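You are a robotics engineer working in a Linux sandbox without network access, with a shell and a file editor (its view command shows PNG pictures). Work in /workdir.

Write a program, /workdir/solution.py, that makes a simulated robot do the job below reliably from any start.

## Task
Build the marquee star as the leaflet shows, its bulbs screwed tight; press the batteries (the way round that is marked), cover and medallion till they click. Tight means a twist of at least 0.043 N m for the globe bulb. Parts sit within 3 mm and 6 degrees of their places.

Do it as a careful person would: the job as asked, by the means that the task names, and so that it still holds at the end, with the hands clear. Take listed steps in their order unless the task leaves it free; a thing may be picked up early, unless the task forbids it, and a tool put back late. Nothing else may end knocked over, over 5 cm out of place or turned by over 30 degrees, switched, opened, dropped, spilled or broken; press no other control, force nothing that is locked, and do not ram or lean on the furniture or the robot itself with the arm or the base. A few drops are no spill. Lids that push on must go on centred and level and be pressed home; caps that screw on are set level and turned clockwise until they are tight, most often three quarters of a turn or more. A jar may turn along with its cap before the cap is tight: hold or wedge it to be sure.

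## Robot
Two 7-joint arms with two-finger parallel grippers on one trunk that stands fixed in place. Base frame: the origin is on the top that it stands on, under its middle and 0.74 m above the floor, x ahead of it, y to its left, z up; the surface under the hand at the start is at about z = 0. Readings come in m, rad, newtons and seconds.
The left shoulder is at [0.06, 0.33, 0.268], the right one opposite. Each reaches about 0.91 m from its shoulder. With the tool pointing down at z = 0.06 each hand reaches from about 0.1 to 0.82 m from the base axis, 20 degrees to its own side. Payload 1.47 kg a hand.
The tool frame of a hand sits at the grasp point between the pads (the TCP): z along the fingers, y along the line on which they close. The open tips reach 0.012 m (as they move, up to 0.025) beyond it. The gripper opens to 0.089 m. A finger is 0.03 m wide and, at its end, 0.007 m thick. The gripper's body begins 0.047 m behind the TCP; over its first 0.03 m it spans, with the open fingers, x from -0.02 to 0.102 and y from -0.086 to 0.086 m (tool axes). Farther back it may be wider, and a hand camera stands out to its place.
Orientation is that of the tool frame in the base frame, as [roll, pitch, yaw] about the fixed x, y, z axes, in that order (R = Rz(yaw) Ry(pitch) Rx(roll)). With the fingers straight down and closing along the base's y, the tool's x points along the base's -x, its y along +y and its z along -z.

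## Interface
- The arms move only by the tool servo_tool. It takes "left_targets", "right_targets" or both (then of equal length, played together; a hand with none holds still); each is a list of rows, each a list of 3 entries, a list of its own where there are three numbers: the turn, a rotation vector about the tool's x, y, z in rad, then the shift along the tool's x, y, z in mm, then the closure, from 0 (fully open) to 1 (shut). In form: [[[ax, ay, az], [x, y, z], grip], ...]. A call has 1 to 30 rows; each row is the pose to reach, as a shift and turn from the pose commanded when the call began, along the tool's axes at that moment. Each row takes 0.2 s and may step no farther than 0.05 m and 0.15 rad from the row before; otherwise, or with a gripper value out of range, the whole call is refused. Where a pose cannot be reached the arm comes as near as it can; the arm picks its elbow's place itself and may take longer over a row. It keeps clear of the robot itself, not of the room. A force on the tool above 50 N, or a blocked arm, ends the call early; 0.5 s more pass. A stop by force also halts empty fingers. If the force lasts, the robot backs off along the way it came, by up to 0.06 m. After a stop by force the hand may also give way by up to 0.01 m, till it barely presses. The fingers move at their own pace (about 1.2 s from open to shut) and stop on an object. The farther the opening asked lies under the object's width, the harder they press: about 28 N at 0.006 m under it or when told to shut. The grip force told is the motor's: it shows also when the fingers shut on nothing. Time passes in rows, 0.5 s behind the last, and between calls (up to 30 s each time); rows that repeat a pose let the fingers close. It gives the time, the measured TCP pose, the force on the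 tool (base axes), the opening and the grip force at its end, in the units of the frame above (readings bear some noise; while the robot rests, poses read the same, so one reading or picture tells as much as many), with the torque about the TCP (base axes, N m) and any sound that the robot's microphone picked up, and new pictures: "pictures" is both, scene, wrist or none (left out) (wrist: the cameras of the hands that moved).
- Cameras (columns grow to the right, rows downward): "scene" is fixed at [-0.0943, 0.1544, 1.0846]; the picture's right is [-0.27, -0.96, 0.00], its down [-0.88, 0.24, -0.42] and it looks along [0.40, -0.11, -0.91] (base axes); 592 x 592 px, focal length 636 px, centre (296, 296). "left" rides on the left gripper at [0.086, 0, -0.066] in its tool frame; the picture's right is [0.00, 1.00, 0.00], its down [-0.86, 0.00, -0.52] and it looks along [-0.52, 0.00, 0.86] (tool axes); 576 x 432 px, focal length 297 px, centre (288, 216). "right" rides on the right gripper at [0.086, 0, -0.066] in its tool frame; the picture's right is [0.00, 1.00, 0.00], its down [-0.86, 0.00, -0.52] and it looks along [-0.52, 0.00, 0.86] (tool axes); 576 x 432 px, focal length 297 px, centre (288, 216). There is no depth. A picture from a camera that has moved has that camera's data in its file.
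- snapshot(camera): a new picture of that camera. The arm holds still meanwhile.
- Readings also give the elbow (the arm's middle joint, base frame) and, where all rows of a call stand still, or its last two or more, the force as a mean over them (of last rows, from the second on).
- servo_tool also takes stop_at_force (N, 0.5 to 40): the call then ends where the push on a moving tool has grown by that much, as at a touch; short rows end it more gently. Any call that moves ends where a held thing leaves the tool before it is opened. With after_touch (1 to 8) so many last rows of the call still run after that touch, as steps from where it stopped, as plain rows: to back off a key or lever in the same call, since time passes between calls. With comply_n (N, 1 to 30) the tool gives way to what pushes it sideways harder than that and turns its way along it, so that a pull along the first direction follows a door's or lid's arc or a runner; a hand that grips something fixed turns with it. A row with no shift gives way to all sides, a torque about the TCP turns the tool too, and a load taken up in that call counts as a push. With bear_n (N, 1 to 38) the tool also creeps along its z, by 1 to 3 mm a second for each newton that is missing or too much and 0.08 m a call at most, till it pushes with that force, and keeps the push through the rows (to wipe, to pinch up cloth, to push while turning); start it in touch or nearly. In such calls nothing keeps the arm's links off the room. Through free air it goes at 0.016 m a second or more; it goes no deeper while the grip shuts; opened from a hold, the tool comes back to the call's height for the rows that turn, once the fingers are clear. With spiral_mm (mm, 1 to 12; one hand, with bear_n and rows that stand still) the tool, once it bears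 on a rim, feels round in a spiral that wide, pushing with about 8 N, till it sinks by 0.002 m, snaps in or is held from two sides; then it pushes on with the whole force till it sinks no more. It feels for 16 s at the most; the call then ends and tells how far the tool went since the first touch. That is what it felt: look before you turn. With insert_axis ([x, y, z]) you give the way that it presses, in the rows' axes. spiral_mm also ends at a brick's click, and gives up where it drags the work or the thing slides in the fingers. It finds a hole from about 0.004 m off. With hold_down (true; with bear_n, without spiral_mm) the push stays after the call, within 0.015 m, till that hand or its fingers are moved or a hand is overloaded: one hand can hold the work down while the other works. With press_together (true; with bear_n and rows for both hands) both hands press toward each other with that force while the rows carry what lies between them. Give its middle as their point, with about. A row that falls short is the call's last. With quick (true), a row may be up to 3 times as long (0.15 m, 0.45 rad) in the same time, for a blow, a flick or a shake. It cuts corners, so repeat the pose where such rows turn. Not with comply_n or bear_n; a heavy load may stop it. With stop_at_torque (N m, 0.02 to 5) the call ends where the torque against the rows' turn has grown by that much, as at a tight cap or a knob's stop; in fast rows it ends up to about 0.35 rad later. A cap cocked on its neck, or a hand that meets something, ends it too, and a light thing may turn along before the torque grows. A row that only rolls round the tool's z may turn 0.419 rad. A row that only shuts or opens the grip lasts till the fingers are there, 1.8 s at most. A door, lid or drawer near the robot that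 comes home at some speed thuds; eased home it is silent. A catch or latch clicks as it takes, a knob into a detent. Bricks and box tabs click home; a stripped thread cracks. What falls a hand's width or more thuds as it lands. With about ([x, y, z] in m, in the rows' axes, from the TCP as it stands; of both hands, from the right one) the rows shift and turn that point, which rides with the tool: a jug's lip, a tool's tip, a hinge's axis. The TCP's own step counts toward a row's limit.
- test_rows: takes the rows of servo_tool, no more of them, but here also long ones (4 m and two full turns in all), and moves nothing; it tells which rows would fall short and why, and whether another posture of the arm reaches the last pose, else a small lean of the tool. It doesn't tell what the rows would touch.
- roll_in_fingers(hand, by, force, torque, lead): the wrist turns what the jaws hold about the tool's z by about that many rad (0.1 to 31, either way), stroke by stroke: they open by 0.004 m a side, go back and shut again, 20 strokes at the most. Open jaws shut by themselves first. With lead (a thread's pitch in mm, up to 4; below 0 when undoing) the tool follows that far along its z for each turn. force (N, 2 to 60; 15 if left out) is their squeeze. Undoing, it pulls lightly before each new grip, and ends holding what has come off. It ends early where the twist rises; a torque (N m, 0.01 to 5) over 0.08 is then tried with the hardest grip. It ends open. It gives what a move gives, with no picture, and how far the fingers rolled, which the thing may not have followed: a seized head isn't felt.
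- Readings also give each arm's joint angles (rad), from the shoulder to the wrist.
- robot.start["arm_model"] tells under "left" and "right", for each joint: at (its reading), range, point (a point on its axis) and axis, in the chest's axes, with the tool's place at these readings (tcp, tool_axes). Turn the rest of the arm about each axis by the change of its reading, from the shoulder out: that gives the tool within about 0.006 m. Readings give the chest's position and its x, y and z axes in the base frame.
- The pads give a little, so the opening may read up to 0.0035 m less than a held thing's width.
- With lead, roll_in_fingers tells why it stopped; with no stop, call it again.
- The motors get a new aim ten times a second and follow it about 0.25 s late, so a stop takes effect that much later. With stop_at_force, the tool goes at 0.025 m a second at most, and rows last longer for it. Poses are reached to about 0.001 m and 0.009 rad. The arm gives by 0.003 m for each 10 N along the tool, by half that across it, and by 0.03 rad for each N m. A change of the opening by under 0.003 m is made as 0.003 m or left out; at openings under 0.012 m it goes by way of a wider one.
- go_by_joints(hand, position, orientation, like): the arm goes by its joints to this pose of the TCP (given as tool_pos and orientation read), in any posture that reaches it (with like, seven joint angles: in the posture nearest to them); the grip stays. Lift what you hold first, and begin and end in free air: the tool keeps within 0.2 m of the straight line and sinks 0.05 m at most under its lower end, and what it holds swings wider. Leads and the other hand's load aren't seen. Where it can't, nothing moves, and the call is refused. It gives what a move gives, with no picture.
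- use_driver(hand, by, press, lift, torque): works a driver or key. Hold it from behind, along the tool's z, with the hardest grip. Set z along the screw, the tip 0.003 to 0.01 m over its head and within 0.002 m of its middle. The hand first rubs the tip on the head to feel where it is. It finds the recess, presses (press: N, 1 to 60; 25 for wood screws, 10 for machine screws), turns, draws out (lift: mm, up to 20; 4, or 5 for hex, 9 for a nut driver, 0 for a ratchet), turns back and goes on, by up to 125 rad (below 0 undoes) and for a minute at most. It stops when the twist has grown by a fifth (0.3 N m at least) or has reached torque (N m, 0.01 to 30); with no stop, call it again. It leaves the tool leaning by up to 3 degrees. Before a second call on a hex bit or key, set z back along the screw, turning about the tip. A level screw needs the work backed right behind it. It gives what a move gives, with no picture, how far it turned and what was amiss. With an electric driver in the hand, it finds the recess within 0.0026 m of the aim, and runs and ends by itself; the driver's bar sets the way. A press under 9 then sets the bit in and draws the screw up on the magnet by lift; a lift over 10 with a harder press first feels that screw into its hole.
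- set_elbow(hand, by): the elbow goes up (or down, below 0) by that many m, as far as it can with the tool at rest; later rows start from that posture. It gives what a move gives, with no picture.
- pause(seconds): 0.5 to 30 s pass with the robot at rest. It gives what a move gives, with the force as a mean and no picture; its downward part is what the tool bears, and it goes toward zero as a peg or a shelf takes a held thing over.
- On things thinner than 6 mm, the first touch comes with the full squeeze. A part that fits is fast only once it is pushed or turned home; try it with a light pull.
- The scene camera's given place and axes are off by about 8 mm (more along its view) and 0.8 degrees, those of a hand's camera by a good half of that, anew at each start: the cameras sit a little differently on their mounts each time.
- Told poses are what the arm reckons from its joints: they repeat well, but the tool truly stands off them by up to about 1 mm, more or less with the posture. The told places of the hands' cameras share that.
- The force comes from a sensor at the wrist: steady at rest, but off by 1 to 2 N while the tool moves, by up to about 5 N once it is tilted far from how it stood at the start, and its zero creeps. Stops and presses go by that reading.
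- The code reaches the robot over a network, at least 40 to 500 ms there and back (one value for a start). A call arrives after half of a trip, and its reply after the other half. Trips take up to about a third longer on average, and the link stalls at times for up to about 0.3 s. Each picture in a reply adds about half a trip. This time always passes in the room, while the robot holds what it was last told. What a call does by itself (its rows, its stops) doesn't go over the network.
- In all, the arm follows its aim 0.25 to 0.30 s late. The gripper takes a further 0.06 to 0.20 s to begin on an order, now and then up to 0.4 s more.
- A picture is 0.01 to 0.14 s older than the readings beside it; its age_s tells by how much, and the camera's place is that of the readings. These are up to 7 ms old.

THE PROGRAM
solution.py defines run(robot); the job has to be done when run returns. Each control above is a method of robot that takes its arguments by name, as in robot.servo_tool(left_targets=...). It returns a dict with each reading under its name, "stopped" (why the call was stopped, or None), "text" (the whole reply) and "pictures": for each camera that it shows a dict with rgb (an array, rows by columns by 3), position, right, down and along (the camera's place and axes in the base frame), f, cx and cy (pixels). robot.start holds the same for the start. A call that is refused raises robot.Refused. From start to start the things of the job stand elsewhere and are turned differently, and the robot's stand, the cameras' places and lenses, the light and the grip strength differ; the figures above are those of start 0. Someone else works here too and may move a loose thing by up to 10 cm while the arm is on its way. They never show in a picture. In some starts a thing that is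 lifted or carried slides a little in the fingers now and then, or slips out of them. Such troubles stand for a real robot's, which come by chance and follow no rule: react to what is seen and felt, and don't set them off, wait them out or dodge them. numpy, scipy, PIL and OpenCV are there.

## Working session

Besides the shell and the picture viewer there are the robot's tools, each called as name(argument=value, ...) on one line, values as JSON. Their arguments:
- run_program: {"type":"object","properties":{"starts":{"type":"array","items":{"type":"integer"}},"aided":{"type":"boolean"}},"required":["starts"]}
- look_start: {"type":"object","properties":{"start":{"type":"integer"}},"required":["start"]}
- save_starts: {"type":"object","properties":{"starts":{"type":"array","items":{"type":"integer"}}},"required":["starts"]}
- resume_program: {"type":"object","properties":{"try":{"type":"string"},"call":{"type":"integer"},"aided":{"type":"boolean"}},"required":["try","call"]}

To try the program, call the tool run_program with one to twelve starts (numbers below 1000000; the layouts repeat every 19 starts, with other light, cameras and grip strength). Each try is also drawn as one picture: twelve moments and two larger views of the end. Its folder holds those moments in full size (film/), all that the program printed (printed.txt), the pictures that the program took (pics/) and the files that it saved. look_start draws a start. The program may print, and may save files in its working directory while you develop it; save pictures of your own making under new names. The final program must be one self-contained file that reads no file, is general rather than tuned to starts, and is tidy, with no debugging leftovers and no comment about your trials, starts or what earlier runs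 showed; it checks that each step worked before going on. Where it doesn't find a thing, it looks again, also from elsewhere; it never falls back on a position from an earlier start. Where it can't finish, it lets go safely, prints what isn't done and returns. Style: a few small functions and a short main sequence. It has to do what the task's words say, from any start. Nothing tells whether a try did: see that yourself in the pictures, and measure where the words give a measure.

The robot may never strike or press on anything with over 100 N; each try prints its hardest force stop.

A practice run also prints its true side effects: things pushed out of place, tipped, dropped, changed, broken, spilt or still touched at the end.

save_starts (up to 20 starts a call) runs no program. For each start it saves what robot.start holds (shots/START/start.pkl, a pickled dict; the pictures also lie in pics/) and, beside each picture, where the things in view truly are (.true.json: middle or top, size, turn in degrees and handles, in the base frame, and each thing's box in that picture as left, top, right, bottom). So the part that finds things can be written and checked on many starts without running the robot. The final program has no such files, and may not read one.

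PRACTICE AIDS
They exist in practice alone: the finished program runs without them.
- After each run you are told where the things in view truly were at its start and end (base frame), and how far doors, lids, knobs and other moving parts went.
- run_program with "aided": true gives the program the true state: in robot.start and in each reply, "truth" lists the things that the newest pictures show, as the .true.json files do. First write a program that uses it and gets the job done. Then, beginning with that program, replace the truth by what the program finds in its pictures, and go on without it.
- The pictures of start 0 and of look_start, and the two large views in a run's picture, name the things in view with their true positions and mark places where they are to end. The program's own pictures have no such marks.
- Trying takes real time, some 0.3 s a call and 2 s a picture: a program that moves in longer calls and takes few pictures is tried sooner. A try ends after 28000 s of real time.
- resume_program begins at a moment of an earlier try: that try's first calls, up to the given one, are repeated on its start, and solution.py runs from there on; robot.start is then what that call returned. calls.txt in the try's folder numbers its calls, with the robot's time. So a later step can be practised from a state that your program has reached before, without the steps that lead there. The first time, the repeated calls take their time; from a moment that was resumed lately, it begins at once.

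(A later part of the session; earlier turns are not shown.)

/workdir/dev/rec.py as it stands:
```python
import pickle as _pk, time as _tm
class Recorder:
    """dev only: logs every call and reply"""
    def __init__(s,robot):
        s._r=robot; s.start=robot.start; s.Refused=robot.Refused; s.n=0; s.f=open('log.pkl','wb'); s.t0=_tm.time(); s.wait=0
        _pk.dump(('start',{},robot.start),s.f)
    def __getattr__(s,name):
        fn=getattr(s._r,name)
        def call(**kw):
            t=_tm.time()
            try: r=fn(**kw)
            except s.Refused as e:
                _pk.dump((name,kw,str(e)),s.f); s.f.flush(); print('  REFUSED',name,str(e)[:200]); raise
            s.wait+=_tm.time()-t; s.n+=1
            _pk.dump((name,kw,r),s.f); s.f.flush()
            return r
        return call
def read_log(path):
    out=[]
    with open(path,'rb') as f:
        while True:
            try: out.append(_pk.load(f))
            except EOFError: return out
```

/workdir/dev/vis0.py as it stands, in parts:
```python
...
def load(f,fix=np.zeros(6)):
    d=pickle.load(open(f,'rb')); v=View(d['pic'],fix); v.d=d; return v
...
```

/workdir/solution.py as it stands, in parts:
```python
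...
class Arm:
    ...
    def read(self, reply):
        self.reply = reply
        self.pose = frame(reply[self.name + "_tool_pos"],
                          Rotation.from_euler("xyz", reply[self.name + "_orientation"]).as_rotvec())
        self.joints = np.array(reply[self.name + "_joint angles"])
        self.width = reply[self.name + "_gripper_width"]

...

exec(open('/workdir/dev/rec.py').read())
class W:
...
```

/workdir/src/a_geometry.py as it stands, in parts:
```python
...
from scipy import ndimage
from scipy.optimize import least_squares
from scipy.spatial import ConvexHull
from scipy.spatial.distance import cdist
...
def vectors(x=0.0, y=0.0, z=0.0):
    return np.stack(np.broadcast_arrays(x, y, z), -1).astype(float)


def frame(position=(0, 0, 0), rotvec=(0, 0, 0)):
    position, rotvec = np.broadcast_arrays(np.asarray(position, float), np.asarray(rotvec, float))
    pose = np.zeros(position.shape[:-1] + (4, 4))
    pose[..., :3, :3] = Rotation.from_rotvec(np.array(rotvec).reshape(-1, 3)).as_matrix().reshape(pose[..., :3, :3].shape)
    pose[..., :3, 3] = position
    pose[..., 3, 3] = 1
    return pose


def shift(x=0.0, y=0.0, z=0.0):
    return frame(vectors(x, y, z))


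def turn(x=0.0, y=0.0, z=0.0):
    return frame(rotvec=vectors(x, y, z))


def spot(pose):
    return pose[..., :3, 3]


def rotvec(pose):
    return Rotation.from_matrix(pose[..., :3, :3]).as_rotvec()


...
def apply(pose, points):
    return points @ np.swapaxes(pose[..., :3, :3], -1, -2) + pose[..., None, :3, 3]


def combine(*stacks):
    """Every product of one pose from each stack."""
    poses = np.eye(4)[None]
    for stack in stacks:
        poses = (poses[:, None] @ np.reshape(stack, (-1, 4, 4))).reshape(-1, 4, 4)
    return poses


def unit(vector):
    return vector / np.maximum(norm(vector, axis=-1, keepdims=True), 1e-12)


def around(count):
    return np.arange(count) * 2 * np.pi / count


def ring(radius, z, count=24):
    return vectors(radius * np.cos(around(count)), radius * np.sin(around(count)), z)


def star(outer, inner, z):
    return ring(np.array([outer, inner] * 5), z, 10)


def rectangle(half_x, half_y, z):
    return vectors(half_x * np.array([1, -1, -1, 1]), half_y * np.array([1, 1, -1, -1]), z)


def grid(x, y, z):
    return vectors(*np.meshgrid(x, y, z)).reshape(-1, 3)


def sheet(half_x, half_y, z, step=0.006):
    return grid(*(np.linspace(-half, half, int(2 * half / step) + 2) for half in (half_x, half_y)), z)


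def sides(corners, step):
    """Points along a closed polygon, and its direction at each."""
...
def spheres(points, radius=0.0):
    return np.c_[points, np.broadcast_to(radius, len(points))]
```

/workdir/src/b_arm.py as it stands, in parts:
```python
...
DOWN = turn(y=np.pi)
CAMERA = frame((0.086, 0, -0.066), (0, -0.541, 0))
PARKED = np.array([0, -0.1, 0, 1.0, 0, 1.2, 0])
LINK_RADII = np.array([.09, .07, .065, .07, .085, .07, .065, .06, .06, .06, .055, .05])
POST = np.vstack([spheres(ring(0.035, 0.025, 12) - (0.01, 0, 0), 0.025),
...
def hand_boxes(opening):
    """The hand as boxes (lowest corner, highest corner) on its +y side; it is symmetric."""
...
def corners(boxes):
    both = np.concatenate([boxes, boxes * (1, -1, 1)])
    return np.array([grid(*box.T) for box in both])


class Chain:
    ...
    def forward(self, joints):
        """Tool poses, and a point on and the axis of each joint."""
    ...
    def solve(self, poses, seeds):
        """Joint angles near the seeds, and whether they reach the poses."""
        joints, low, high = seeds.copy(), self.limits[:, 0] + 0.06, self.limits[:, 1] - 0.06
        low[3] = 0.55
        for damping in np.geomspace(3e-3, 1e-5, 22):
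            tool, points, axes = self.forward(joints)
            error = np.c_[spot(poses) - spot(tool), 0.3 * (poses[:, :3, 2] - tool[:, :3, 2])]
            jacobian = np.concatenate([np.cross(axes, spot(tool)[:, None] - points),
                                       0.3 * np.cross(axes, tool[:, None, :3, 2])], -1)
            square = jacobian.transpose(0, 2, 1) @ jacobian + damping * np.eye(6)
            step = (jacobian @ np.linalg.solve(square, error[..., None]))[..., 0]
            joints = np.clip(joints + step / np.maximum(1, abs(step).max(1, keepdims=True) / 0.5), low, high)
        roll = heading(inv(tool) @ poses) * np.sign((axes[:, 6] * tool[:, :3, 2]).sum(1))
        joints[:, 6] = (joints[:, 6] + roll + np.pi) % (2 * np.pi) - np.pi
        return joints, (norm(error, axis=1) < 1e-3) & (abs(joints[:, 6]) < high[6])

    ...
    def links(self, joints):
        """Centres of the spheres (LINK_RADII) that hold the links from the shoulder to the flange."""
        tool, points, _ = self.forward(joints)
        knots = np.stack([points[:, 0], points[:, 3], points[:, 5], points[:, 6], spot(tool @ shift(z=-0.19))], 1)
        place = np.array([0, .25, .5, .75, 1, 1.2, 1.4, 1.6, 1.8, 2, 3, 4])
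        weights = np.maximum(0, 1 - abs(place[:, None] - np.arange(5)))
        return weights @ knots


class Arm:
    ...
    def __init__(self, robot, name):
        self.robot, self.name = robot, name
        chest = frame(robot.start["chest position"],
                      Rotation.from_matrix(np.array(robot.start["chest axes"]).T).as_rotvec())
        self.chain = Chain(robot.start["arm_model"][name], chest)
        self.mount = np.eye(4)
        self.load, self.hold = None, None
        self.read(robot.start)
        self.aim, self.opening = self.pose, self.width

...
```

View /workdir/tmp/m.png

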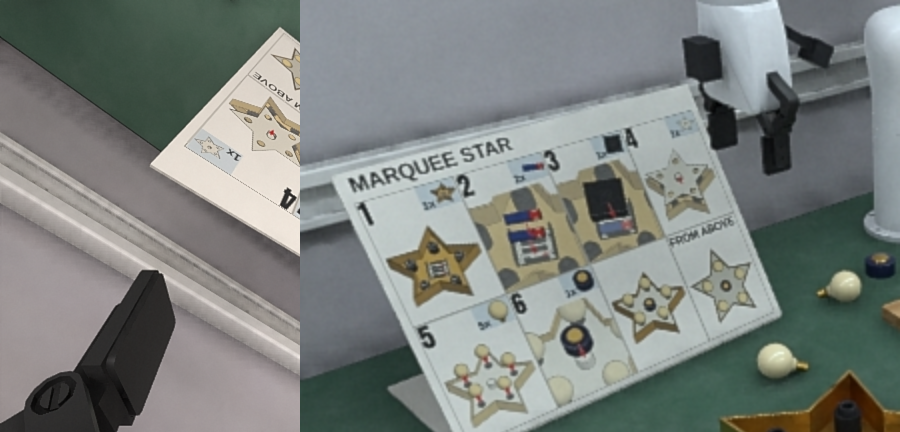

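```bash
cd /workdir
cat > tmp/col.py <<'E'
import sys,json;sys.path.insert(0,'dev')
from vis0 import *
np.set_printoptions(precision=2,suppress=True,linewidth=170)
exec(open('dev/rec.py').read())
def table(rgb):
    x=np.log(cv2.blur(rgb.astype(np.float32),(5,5))[::4,::4].reshape(-1,3)+4)
    g=np.minimum(x[:,1]-x[:,0],x[:,1]-x[:,2]+0.05)
    m=(g>0.1)&(x[:,1]>3.5)
    return np.exp(np.median(x[m],0))-4,m.mean()
L=read_log('runs/008_start3/log.pkl')
for n,kw,r in L:
    if n=='snapshot':
        t,m=table(list(r['pictures'].values())[0]['rgb']);print(kw['camera'],t,t/t[1])
ims=[]
for s in range(19):
    d=pickle.load(open(f'shots/{s}/start.pkl','rb'));o=[]
    for c in ('left','right'):
        t,m=table(d['pictures'][c]['rgb']);o+=[t[1],t[0]/t[1],t[2]/t[1],m];ims.append(cv2.resize(d['pictures'][c]['rgb'][...,::-1],(216,162),interpolation=3))
    print(s,np.array(o),end=' | ' if s%2==0 else '\n')
ims+=[ims[0]*0]*2
cv2.imwrite('tmp/m.png',np.vstack([np.hstack(ims[k*8:k*8+8]) for k in range(5)]))
E
python3 tmp/col.py
```

```text
left [ 79.84 102.6   88.08] [0.78 1.   0.86]
left [75.4  97.16 82.76] [0.78 1.   0.85]
left [79.16 99.72 85.84] [0.79 1.   0.86]
left [73.56 95.44 81.12] [0.77 1.   0.85]
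right [ 81.8  102.32  87.52] [0.8  1.   0.86]
right [ 80.42 101.24  86.36] [0.79 1.   0.85]
right [ 80.2  100.88  86.  ] [0.8  1.   0.85]
0 [67.88  0.77  0.85  0.4  95.24  0.76  0.86  0.45] | 1 [ 90.56   0.77   0.88   0.34 106.32   0.77   0.85   0.41]
2 [ 81.2    0.76   0.84   0.43 100.92   0.77   0.83   0.49] | 3 [104.76   0.78   0.85   0.51 115.6    0.8    0.86   0.46]
4 [89.28  0.75  0.87  0.4  86.2   0.77  0.85  0.31] | 5 [ 77.28   0.78   0.84   0.42 104.28   0.79   0.84   0.38]
6 [ 84.52   0.74   0.88   0.44 103.96   0.78   0.83   0.46] | 7 [78.68  0.78  0.85  0.41 94.92  0.79  0.84  0.39]
8 [78.48  0.76  0.85  0.44 89.36  0.73  0.88  0.4 ] | 9 [67.68  0.75  0.85  0.36 96.22  0.8   0.82  0.36]
10 [ 88.72   0.78   0.84   0.42 107.16   0.74   0.85   0.39] | 11 [ 77.36   0.77   0.84   0.37 110.64   0.76   0.84   0.4 ]
12 [66.56  0.75  0.87  0.33 96.04  0.79  0.87  0.35] | 13 [78.68  0.79  0.87  0.4  81.76  0.77  0.84  0.38]
14 [65.08  0.73  0.89  0.39 84.48  0.78  0.84  0.46] | 15 [ 80.28   0.8    0.82   0.38 128.18   0.76   0.87   0.44]
16 [ 90.52   0.74   0.87   0.4  109.68   0.78   0.83   0.46] | 17 [ 81.     0.82   0.83   0.39 101.24   0.78   0.86   0.37]
18 [83.16  0.77  0.86  0.43 87.5   0.73  0.86  0.42] | 
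```

View /workdir/tmp/m.png

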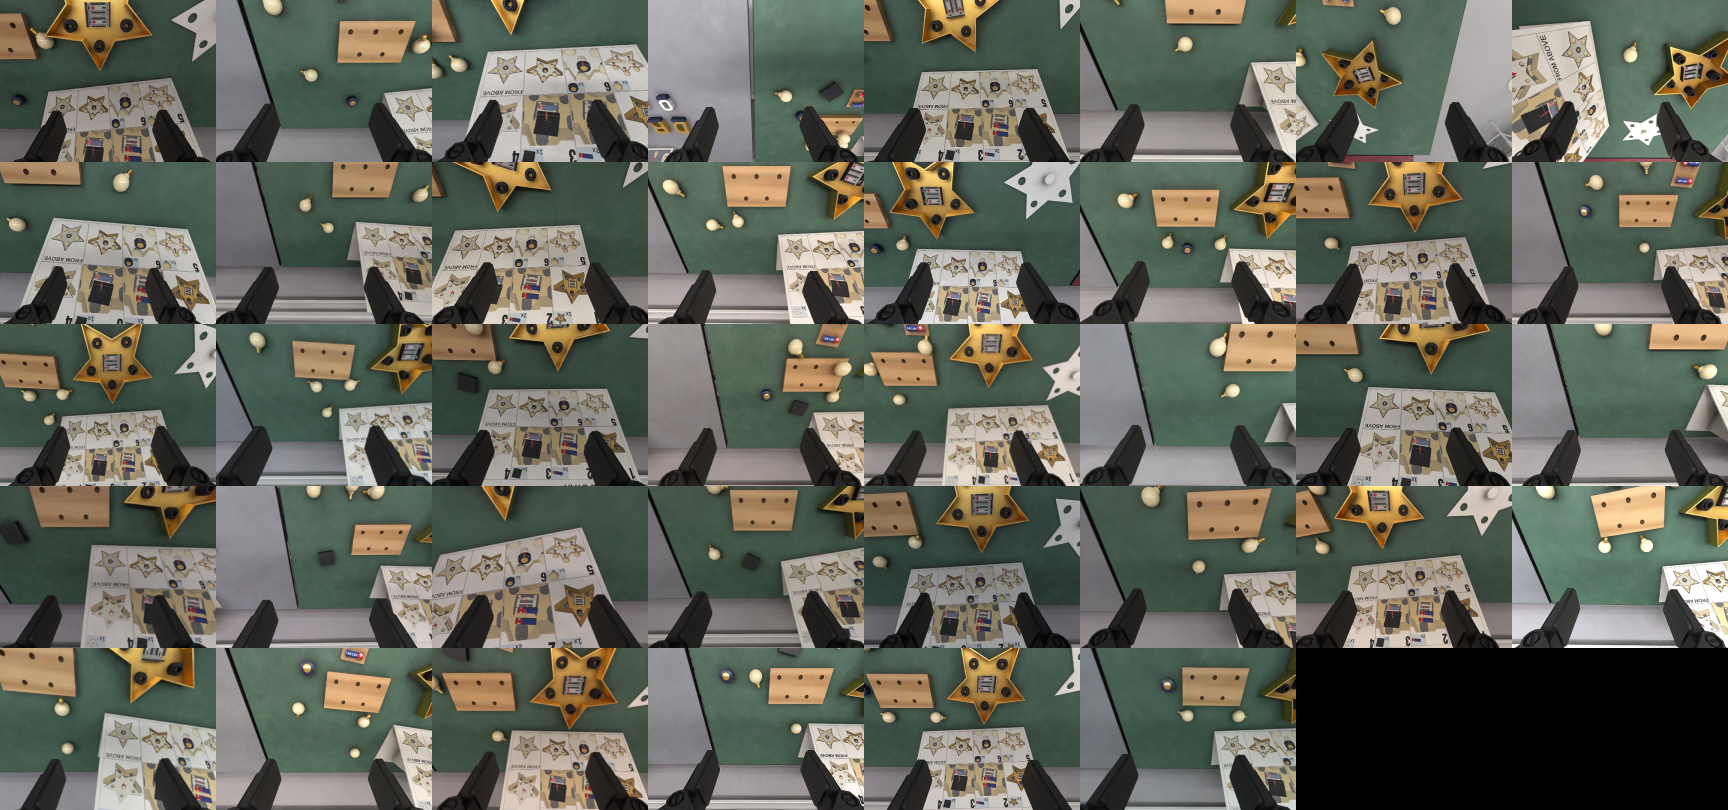

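```bash
cd /workdir; cat > src/c_parts.py <<'E'
# ---------------------------------------------------------------- the parts

# solid:   spheres that fill the thing, to keep clear of it
# probes:  groups (colour, whether it should show, points) that tell it in a picture; the first is its middle
# edges:   gives, for an eye point, groups (points, directions, the colour that is stronger inside or None)
# step:    how finely to search for it; turns: the yaws to try; heights: where its origin may rest
Kind = namedtuple("Kind", "name solid probes edges step turns heights")

RED, BLUE, DARKER = np.array([1, 0, 0]), np.array([0, 0, 1]), np.array([0, -1, 0])
FIFTHS = turn(z=around(5))
SOCKETS = ring(0.072, 0, 5)
HOLES = np.array([(-.0665, .03, 0), (0, .03, 0), (.0665, .03, 0), (-.0333, -.03, 0), (.0333, -.03, 0)])
SLOTS = shift(x=(-0.015, 0.015), z=0.0135) @ turn(z=-np.pi / 2)
GLOBE = 0.02


def copies(points, places):
    return (points + places[:, None]).reshape(-1, 3)


def circle(radius, z, places=np.zeros((1, 3)), count=24):
    """Edge points of level circles; a negative radius makes holes."""
    return copies(ring(abs(radius), z, count), places), np.tile(np.cross((0, 0, radius), ring(1, 0, count)), (len(places), 1))


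def silhouette(points, eye, step=0.003):
    """The outline of the convex hull of the points as it is seen from the eye."""
    sight = unit(points.mean(0) - eye)
    across = unit(np.cross(sight, (0.3, 0.5, 0.1)))
    rays = (points - eye) / ((points - eye) @ sight)[:, None]
    return sides(points[ConvexHull(rays @ np.c_[across, np.cross(across, sight)]).vertices], step)


def shell_edges(eye):
    return [(*sides(star(0.1345, 0.0677, 0.042), 0.006), RED)]


def face_edges(eye):
    return [(*sides(star(0.125, 0.063, 0.0025), 0.006), BLUE), (*circle(-0.011, 0.0025, SOCKETS, 12), BLUE)]


def holder_edges(eye):
    return [(*sides(rectangle(0.095, 0.055, 0.019), 0.008), RED), (*circle(-0.0065, 0.019, HOLES, 12), RED)]


def cover_edges(eye):
    skirts = [np.vstack([rectangle(0.029, 0.0012, 0.016), rectangle(0.029, 0.0003, 0)]) + (0, y, 0) for y in (-0.0278, 0.0278)]
    shapes = [rectangle(0.029, 0.029, 0.016), *skirts]
    shapes[0] = np.vstack([shapes[0], shapes[0] - (0, 0, 0.002)])
    groups = []
    for shape in shapes:
        points, directions = silhouette(shape, eye, 0.002)
        for other in (other for other in shapes if other is not shape):
            rim, along = silhouette(other, eye, 1)
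            shown = ((points - eye) @ unit(np.cross(rim - eye, along)).T).max(1) > 0.0005
            points, directions = points[shown], directions[shown]
        groups.append((points, directions, DARKER))
    return groups


def medallion_edges(eye):
    body = np.vstack([ring(0.0207, 0, 48), ring(0.0207, 0.021, 48)])
    return [(*silhouette(body, eye), None), (*silhouette(np.vstack([ring(0.0115, 0.025, 36), ring(0.0115, 0.023, 36)]), eye), RED)]


def battery_edges(eye):
    bands = [apply(turn(y=np.pi / 2), ring(0.007, x)) for x in (-0.025, 0.0238, 0.0095)]
    groups = [(*silhouette(np.vstack(bands[:2]), eye), None)]
    for band in bands:
        outward = band * (0, 1, 1)
        shown = (unit(outward) * unit(eye - band)).sum(1) > 0.25
        groups.append((band[shown], np.cross((1, 0, 0), outward[shown]), None))
    return groups


def bulb_edges(eye):
    sight, distance = unit(eye), norm(eye)
    across = unit(np.cross(sight, (0.3, 0.5, 0.1)))
    outward = ring(1, 0, 48) @ np.array([across, np.cross(sight, across), sight])
    limb = GLOBE * (outward * np.sqrt(1 - (GLOBE / distance) ** 2) + sight * GLOBE / distance)
    stem, along = silhouette(np.vstack([ring(0.0054, 0.024), ring(0.0054, 0.0368), ring(0.003, 0.04)]), eye, 0.001)
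    shown = beside_globe(stem, eye) & (stem[:, 2] > 0.0255)
    round_part = limb[:, 2] < 0.015
    return [(limb[round_part], np.cross(sight, outward)[round_part], None), (stem[shown], along[shown], None)]


def beside_globe(points, eye):
    """Whether points, given from the globe's middle, are not behind it."""
    return (norm(np.cross(unit(points - eye), eye), axis=-1) > GLOBE + 0.001) | (points @ eye > 0)


def leaflet_plane(across, up):
    points = grid(0, across, up)
    return points + vectors(x=0.55 * points[:, 2])


LEAFLET = Kind(
    "leaflet",
    spheres(np.vstack([leaflet_plane(np.linspace(-.205, .205, 29), np.linspace(.005, .26, 20)),
                       grid(np.linspace(0.01, 0.19, 13), (-0.205, 0.205), 0),
                       grid(0.19, (-0.205, 0.205), np.linspace(0, 0.05, 5))]), 0.008),
    [("table", False, ring(0.02, 0.02, 4)),
     ("white", True, leaflet_plane(np.linspace(-0.2, 0.2, 9), 0.007)),
     ("white", True, leaflet_plane((-0.203, 0.203), np.linspace(0.02, 0.25, 5))),
     ("table", False, leaflet_plane(np.linspace(-0.18, 0.18, 4), (0.05, 0.15, 0.24))),
     ("table", True, grid(-0.012, np.linspace(-0.2, 0.2, 9), 0)),
     ("table", True, leaflet_plane((-0.225, 0.225), (0.0, 0.015)))],
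    None, 0.02, around(36), (0.0,))
SHELL = Kind(
    "shell",
    spheres(np.vstack([*(sides(star(0.133, 0.0665, z), 0.005)[0] for z in (0.041, 0.027, 0.013)),
                       star(0.1335, 0.066, 0.041), copies(ring(0.0085, 0.035, 10), SOCKETS),
                       copies(ring(0.0135, 0.027, 14), SOCKETS)]), 0.001),
    [("table", False, ring(0.05, 0.03, 10)),
     ("gold", True, sides(star(0.1305, 0.066, 0.042), 0.03)[0]),
     ("table", False, ring(0.12, 0.042, 5)),
     ("table", True, sides(star(0.155, 0.08, 0.042), 0.03)[0])],
    shell_edges, 0.012, around(50)[:10], (0.0,))
FACE = Kind(
    "face",
    spheres(np.vstack([sides(star(0.125, 0.063, 0.002), 0.006)[0], star(0.125, 0.063, 0.002), ring(0.04, 0.002),
                       ring(0.09, 0.002, 5), ring(0.013, 0.019, 12)])),
    [("white", True, ring(0.035, 0.003, 8)),
     ("white", True, sides(star(0.112, 0.056, 0.003), 0.04)[0]),
     ("white", False, sides(star(0.14, 0.071, 0.003), 0.04)[0]),
     ("white", False, copies(ring(0.005, 0.002, 3), SOCKETS))],
    face_edges, 0.01, around(50)[:10], (0.0,))
HOLDER = Kind(
    "holder", spheres(sheet(0.095, 0.055, 0.019)),
    [("wood", True, ring(0.018, 0.019, 6)),
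     ("wood", True, sides(rectangle(0.089, 0.049, 0.019), 0.03)[0]),
     ("wood", False, sides(rectangle(0.106, 0.066, 0.012), 0.03)[0]),
     ("wood", False, copies(ring(0.003, 0.019, 3), HOLES))],
    holder_edges, 0.008, around(48), (0.0,))
REST = Kind(
    "battery rest", spheres(sheet(0.035, 0.04, 0.004)),
    [("table", False, ring(0.02, 0.004, 6)),
     ("wood", True, np.vstack([grid((-.028, -.014, 0, .014, .028), (-.036, -.005, .005, .036), .004)])),
     ("table", True, sides(rectangle(0.042, 0.047, 0.002), 0.02)[0])],
    None, 0.007, around(24)[:12], (0.0,))
BATTERY = Kind(
    "battery", spheres(vectors(x=np.linspace(-0.018, 0.018, 7)), 0.007),
    [("blue", True, ring(0.003, 0.003, 4)),
     ("blue", True, grid(np.linspace(-0.021, 0.005, 5), (-0.0045, 0, 0.0045), 0.002)),
     ("red", True, grid((0.012, 0.021), (-0.0045, 0.0045), 0.002)),
     ("blue", False, sides(rectangle(0.031, 0.011, 0), 0.01)[0])],
    battery_edges, 0.003, around(36), (0.011, 0.007, 0.026))
COVER = Kind(
    "cover", spheres(np.vstack([sheet(0.029, 0.029, 0.016), sides(rectangle(0.029, 0.029, 0), 0.006)[0]])),
    [("dark", True, ring(0.015, 0.016, 6)),
     ("dark", True, sides(rectangle(0.025, 0.025, 0.016), 0.01)[0]),
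     ("dark", True, rectangle(0.026, 0.026, 0.016)),
     ("dark", False, sides(rectangle(0.037, 0.037, 0.01), 0.012)[0])],
    cover_edges, 0.005, around(32)[:8], (0.0,))
MEDALLION = Kind(
    "medallion", spheres(np.vstack([ring(0.021, 0.022), ring(0.011, 0.025, 12), ring(0.021, 0)])),
    [("blue", True, ring(0.0175, 0.022, 12)),
     ("warm", True, ring(0.008, 0.025, 8)),
     ("blue", False, ring(0.031, 0.012, 12))],
    medallion_edges, 0.004, (0.0,), (0.0,))
BULB = Kind(
    "bulb", spheres(vectors(z=(0, 0.021, 0.028, 0.035)), (GLOBE, 0.008, 0.006, 0.006)),
    [("cream", True, ring(0.008, 0, 6)),
     ("cream", True, ring(0.016, 0, 12)),
     ("cream", False, ring(0.027, 0, 16))],
    bulb_edges, 0.005, (0.0,), (0.02, 0.046))


class Thing:
    def __init__(self, kind, pose):
        self.kind, self.pose = kind, pose

    def solid(self):
        return np.c_[apply(self.pose, self.kind.solid[:, :3]), self.kind.solid[:, 3]]


E
cat > src/d_vision.py <<'E'
# ---------------------------------------------------------------- seeing

def ramp(value, off, on):
    return np.clip((value - off) / (on - off), 0, 1)


def balanced(rgb):
    """The picture, scaled so that the green table top has one fixed colour."""
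    image = rgb.astype(np.float32) + 4
    pixels = cv2.blur(image, (5, 5))[::4, ::4].reshape(-1, 3)
    green = (pixels[:, 1] > 1.12 * pixels[:, 0]) & (pixels[:, 1] > 1.05 * pixels[:, 2]) & (pixels[:, 1] > 33)
    table = np.median(pixels[green], 0) if green.mean() > 0.01 else np.float32((70, 91, 77))
    return image / table * np.float32((0.77, 1, 0.85))


def colours(image):
    """How well each pixel matches each named colour, from 0 to 1."""
    red, green, blue = cv2.split(cv2.GaussianBlur(image, (0, 0), 0.7))
    u, v, light = np.log(red / green), np.log(blue / green), np.maximum(red, green)
    pale = ramp(u, -0.14, -0.07) * ramp(u, 0.21, 0.14)
    return {"table": ramp(u, -0.08, -0.16) * ramp(v, 0.1, 0.0) * ramp(v, -0.5, -0.35),
            "white": pale * ramp(v, -0.2, -0.11) * ramp(v, 0.2, 0.12) * ramp(light, 0.9, 1.2),
            "cream": pale * ramp(v, -0.6, -0.45) * ramp(v, 0.02, -0.08) * ramp(light, 0.6, 0.9),
            "wood": ramp(u, 0.08, 0.16) * ramp(v, -0.65, -0.5) * ramp(v, -0.05, -0.13) * ramp(light, 1.0, 1.35),
            "gold": ramp(u, -0.1, 0.02) * ramp(v, -0.3, -0.5),
            "warm": ramp(u, -0.02, 0.08) * ramp(v, -0.1, -0.25),
            "dark": ramp(u, -0.15, -0.06) * ramp(v, -0.25, -0.12) * ramp(v, 0.35, 0.22) * ramp(light, 0.95, 0.7),
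            "blue": ramp(v, 0.12, 0.28) * ramp(u, 0.4, 0.25),
            "red": ramp(u, 0.35, 0.6) * ramp(v, -0.45, -0.25)}


class View:
    """A hand camera's picture, with the pixels that the robot itself or the leaflet covers."""

    def __init__(self, picture, arm):
        axes = np.array([picture["right"], picture["down"], picture["along"]]).T
        self.told = frame(picture["position"], Rotation.from_matrix(axes).as_rotvec())
        self.arm, self.tool = arm, arm.pose
        self.focal, self.centre = picture["f"], np.array([picture["cx"], picture["cy"]]) - 0.5
        self.image = balanced(picture["rgb"])
        self.colours = colours(self.image)
        self.open = np.zeros(self.image.shape[:2], np.uint8)
        self.open[2:-2, 2:-2] = 1
        fingers = hand_boxes(arm.width)[:3] + arm.doubt * np.array([[-1], [1]])
        for box in corners(fingers):
            self.hide(apply(self.tool, box))

    @property
    def camera(self):
        return self.told @ self.arm.mount

    def pixels(self, local):
        """Where points that are given in the camera's frame lie in the picture."""
        return local[..., :2] / np.maximum(local[..., 2:], 0.005) * self.focal + self.centre

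    def hide(self, points):
        outline = cv2.convexHull(self.pixels(apply(inv(self.camera), points)).clip(-9e3, 9e3).astype(np.int32))
        cv2.fillConvexPoly(self.open, outline, 0)

    def hide_spheres(self, balls):
        local = apply(inv(self.camera), balls[:, :3])
        for centre, radius in zip(local, balls[:, 3]):
            if centre[2] > radius + 0.01:
                self.hide(apply(self.camera, centre + radius * DIRECTIONS[::40]))

    def index(self, pixels):
        height, width = self.open.shape
        return np.clip(pixels[..., 1] + 0.5, 0, height - 1).astype(int), np.clip(pixels[..., 0] + 0.5, 0, width - 1).astype(int)

    def probe(self, colour, points):
        """The colour's strength at points of the room, and the weight of each: 0 where it can't be seen."""
        local = (points - spot(self.camera)) @ self.camera[:3, :3]
        index = self.index(self.pixels(local))
        return self.colours[colour][index], self.open[index] * (0.2 / np.maximum(local[..., 2], 0.1)) ** 2

    def edges(self, kind, pose, reach):
        """Finds a model's edges (posed in the camera's frame): model points, pixels found and edge normals."""
        found, steps = [], np.arange(-reach - 2, reach + 2.1, 0.5)
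        for points, directions, inside in kind.edges(spot(inv(pose))):
            pixels = self.pixels(apply(pose, points))
            along = unit(self.pixels(apply(pose, points + 1e-4 * unit(directions))) - pixels)
            normals = np.c_[-along[:, 1], along[:, 0]]
            strips = (pixels[:, None, None] + normals[:, None, None] * steps[:, None]
                      + along[:, None, None] * np.array([-1, 0, 1])[:, None, None])
            profiles = np.stack([ndimage.map_coordinates(channel, [strips[..., 1], strips[..., 0]], order=1).mean(1)
                                 for channel in cv2.split(self.image)], -1)
            slopes = -2 * ndimage.gaussian_filter1d(profiles, 1.2, axis=1, order=1)
            strength = norm(slopes, axis=2) / 1.7 if inside is None else slopes @ inside
            rows, peak = np.arange(len(points)), (strength * np.exp(-(steps / reach) ** 2 / 2))[:, 3:-3].argmax(1) + 3
            peak = peak + (strength[rows, peak + 1] > strength[rows, peak]) - (strength[rows, peak - 1] > strength[rows, peak])
            before, top, after = (strength[rows, peak + k] for k in (-1, 0, 1))
            offsets = steps[peak] + 0.25 * np.clip((before - after) / np.minimum(before - 2 * top + after, -1e-6), -1, 1)
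            edge = pixels + normals * offsets[:, None]
            shown = (self.open[self.index(pixels)] & self.open[self.index(edge)]) > 0
            edge[(top < 0.035) | (top < before) | (top < after)] = np.nan
            found.append((points[shown], edge[shown], normals[shown]))
        return [np.vstack(part) for part in zip(*found)]


HEIGHTS = np.linspace(-1, 1, 2000)
DIRECTIONS = vectors(*np.sqrt(1 - HEIGHTS ** 2) * [f(2.39996 * np.arange(2000)) for f in (np.cos, np.sin)], HEIGHTS)


def share(views, colour, points):
    """The colour's strength at the points over all views; 0.5 where no view shows them."""
    strength, weight = np.swapaxes([view.probe(colour, points) for view in views], 0, 1)
    return ((strength * weight).sum(0) + 0.005) / (weight.sum(0) + 0.01)


def likeness(views, probes, poses):
    """How well the pictures match the probes at each pose, from 0 to 1."""
    total = 1.0
    for colour, present, points in probes:
        strength = share(views, colour, apply(poses, points)).mean(-1)
        total = total * (0.05 + 0.95 * (strength if present else 1 - strength))
    return total ** (1 / len(probes))


def nudged(pose, axes, change):
    """The pose after shifts and turns (six numbers) along the given axes, about its own origin."""
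    pivot = frame(spot(pose), rotvec(axes))
    return pivot @ frame(change[..., :3], change[..., 3:6]) @ inv(pivot) @ pose


def settle(views, probes, pose, spread, axes=np.eye(4)):
    """Climbs to the nearby pose that matches the probes best; returns it and its likeness."""
    random, spread = np.random.default_rng(0), np.asarray(spread, float)
    middle, width = np.zeros(6), np.ones(6)
    for _ in range(6):
        trials = np.vstack([middle, middle + width * random.normal(size=(300, 6))]) * (spread > 0)
        scores = likeness(views, probes, nudged(pose, axes, trials * spread))
        best = trials[np.argsort(0.004 * (trials ** 2).sum(1) - scores)[:30]]
        middle, width = best.mean(0), best.std(0) + 0.03
    pose = nudged(pose, axes, middle * spread)
    return pose, likeness(views, probes, pose)


def search(views, kind, places, heights=None, count=1):
    """The best poses (with their likeness) of a kind of thing over the places, apart from each other."""
    starts = combine(shift(z=heights or kind.heights), frame(places))
    middle = likeness(views, kind.probes[:1], starts)
    poses = combine(starts[np.argsort(-middle)[:min(2500, (middle > 0.55).sum())]], turn(z=kind.turns))
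    scores = np.concatenate([likeness(views, kind.probes, part) for part in np.array_split(poses, len(poses) // 4000 + 1)])
    found = []
    while len(found) < count + 2 and scores.max(initial=0) > 0.3:
        best = poses[scores.argmax()]
        yaw = kind.turns[1] / 2 if len(kind.turns) > 1 else 0
        found.append(settle(views, kind.probes, best, (kind.step, kind.step, 0, 0, 0, yaw)))
        scores[norm(spot(poses)[:, :2] - spot(found[-1][0])[:2], axis=1) < 0.028] = 0
        scores[norm(spot(poses)[:, :2] - spot(best)[:2], axis=1) < 0.01] = 0
    return sorted(found, key=lambda entry: -entry[1])


def fit_edges(views, kind, posed, spread, reaches):
    """Finds the unknowns for which the model, posed(unknowns) in each camera's frame, lies on the edges.

    Returns them and the share of the edge points in sight that agree.
    """
    spread = np.asarray(spread, float)
    unknowns = np.zeros(len(spread))
    for reach in reaches:
        found = [view.edges(kind, pose, reach) for view, pose in zip(views, posed(unknowns * spread))]

        def misses(values):
            return np.nan_to_num(np.concatenate([((view.pixels(apply(pose, points)) - pixels) * normals).sum(1)
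                                                 for view, pose, (points, pixels, normals)
                                                 in zip(views, posed(values * spread), found)]), nan=99)

        miss = misses(unknowns)
        slopes = np.array([misses(unknowns + 0.01 * step) - miss for step in np.eye(len(spread))]).T / 0.01
        step = np.zeros(len(spread))
        for _ in range(5):
            weighted = slopes.T / (1 + ((miss + slopes @ step) / (0.25 * reach)) ** 2) ** 2 / 0.7 ** 2
            step = -np.linalg.solve(weighted @ slopes + np.eye(len(spread)), weighted @ miss + unknowns)
        unknowns = unknowns + step
    return unknowns * spread, (abs(misses(unknowns)) < 1).sum() / max(len(miss), 25)


def refine(views, kind, pose, spread, axes=np.eye(4), reaches=(7, 5, 3, 2, 2)):
    change, support = fit_edges(views, kind, lambda change: [inv(view.camera) @ nudged(pose, axes, change) for view in views],
                                spread, reaches)
    return nudged(pose, axes, change), support


def pointing(position, direction):
    """A bulb's pose: z along its stem, y level."""
    return frame(position) @ turn(z=np.arctan2(direction[1], direction[0])) @ turn(y=np.arccos(np.clip(direction[2], -1, 1)))


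def stem_direction(views, centre, directions):
    """Of the directions, that in which the pictures show a brass stem at the globe."""
    stems = directions[:, None] * np.array([0.027, 0.03, 0.033, 0.036, 0.039])[:, None]
    beyond = directions[:, None] * np.array([0.05, 0.056])[:, None]
    score = 0
    for view in views:
        for points, colour, gain, neutral in ((stems, "gold", 1, 0.3), (beyond, "gold", -1, 0), (stems * 0.6, "gold", -0.3, 0)):
            strength, weight = view.probe(colour, centre + points)
            score = score + gain * ((strength - neutral) * weight * beside_globe(points, spot(view.camera) - centre)).sum(1)
    return unit(directions[score >= score.max() - 0.08 * abs(score.max())].mean(0))


E
python3 - <<'E'
s=open('/workdir/src/b_arm.py').read()
s=s.replace("PARKED = np.array([0, -0.1, 0, 1.0, 0, 1.2, 0])","PARKED = np.array([0.45, 0.0, 0, 0.8, 0, 1.2, 0])")
s=s.replace(".06, .06, .06, .055, .05])",".06, .06, .06, .055, .05, .06, .06])").replace("[.09, .07, .065, .07, .085,","[.11, .08, .065, .065, .065,")
s=s.replace("tool, points, _ = self.forward(joints)\n        knots","tool, points, axes = self.forward(joints)\n        knots")
s=s.replace("        return weights @ knots","        elbow = points[:, 3:4] + np.array([[-0.075], [0.075]]) * axes[:, 3:4]\n        return np.concatenate([weights @ knots, elbow], 1)")
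s=s.replace("from the shoulder to the flange.","from the shoulder to the flange, and the elbow's sides.")
s=s.replace("self.mount = np.eye(4)","self.mount, self.doubt = np.eye(4), 0.008")
open('/workdir/src/b_arm.py','w').write(s)
s=open('/workdir/src/a_geometry.py').read()
s=s.replace("from scipy.optimize import least_squares\n","")
open('/workdir/src/a_geometry.py','w').write(s)
E
cat > dev/lib.py <<'E'
import glob,pickle,json,sys,time
for _f in sorted(glob.glob('/workdir/src/*.py')): exec(compile(open(_f).read(),_f,'exec'))
exec(open('/workdir/dev/rec.py').read())
np.set_printoptions(precision=1,suppress=True,linewidth=170)
class FakeArm:
    def __init__(s,pose,width,mount=np.eye(4),doubt=0.001): s.pose=pose;s.width=width;s.mount=mount;s.doubt=doubt
def old(f,fix=None):
    d=pickle.load(open(f,'rb'));T=np.eye(4);T[:3,:3]=d['R'];T[:3,3]=d['p']
    v=View(d['pic'],FakeArm(T,d['w'],np.eye(4) if fix is None else frame(fix[:3],fix[3:6]),0.008 if fix is None else 0.001));v.rgb=d['pic']['rgb'];return v
PAL={'table':(0,90,0),'white':(255,255,255),'cream':(255,255,0),'wood':(160,100,60),'gold':(255,140,0),'dark':(255,0,255),'blue':(0,0,255),'red':(255,0,0)}
def classes(v):
    o=sum(v.colours[k][...,None]*np.array(c) for k,c in PAL.items())/np.maximum(1,sum(v.colours[k] for k in PAL))[...,None]
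    return (o*(0.35+0.65*v.open[...,None])).astype(np.uint8)[...,::-1]
def overlay(v,items,sc=1,crop=None):
    im=cv2.resize((np.clip(v.image/2.6,0,1)**0.8*255).astype(np.uint8)[...,::-1],None,fx=sc,fy=sc,interpolation=cv2.INTER_CUBIC)
    for kind,pose in items:
        rel=inv(v.camera)@pose
        if kind.edges:
            P,E_,N=v.edges(kind,rel,2);px=v.pixels(apply(rel,P));good=abs(np.nan_to_num(((px-E_)*N).sum(1),nan=9))<1
        else: px=v.pixels(apply(rel,kind.solid[::3,:3]));good=np.ones(len(px),bool)
        for p,g in zip(px,good): cv2.circle(im,tuple(((p.clip(-999,999)+.5)*sc-.5).round().astype(int)),1,(255,255,0) if g else (255,0,255),-1)
    if crop:
        c=((v.pixels(spot(inv(v.camera)@items[0][1]))+.5)*sc).astype(int).clip(0,(576*sc,432*sc));h=crop//2
        im=cv2.copyMakeBorder(im,h,h,h,h,0)[c[1]:c[1]+crop,c[0]:c[0]+crop]
    return im
def sheet_out(ims,cols,sc=1):
    ims=list(ims)+[ims[0]*0]*(-len(ims)%cols)
    M=np.vstack([np.hstack(ims[k:k+cols]) for k in range(0,len(ims),cols)])
    cv2.imwrite('/workdir/tmp/m.png',cv2.resize(M,None,fx=sc,fy=sc,interpolation=3) if sc!=1 else M)
def show(T): return np.r_[spot(T)*1000,np.degrees(Rotation.from_matrix(T[:3,:3]).as_euler('xyz'))]
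E
cat > tmp/t.py <<'E'
exec(open('dev/lib.py').read())
x=np.load('tmp/x0.npy')
V=[old('runs/'+f+'.pkl',x) for f in ['002_start0/shell1','005_start0/b0_over','005_start0/c_over','006_start0/f_done','006_start0/u_over','006_start0/s_touch','007_start0/m_over']]+[old('runs/002_start0/'+f+'.pkl') for f in ['bat0','holder0','cover0']]
for s,c in ((15,'right'),(14,'left')):
    d=pickle.load(open(f'shots/{s}/start.pkl','rb'));V.append(View(d['pictures'][c],FakeArm(frame(d[c+'_tool_pos'])@DOWN,0.0887,doubt=.008)))
sheet_out([classes(v) for v in V],4,.7)
E
python3 tmp/t.py
```

```text
(no output)
```

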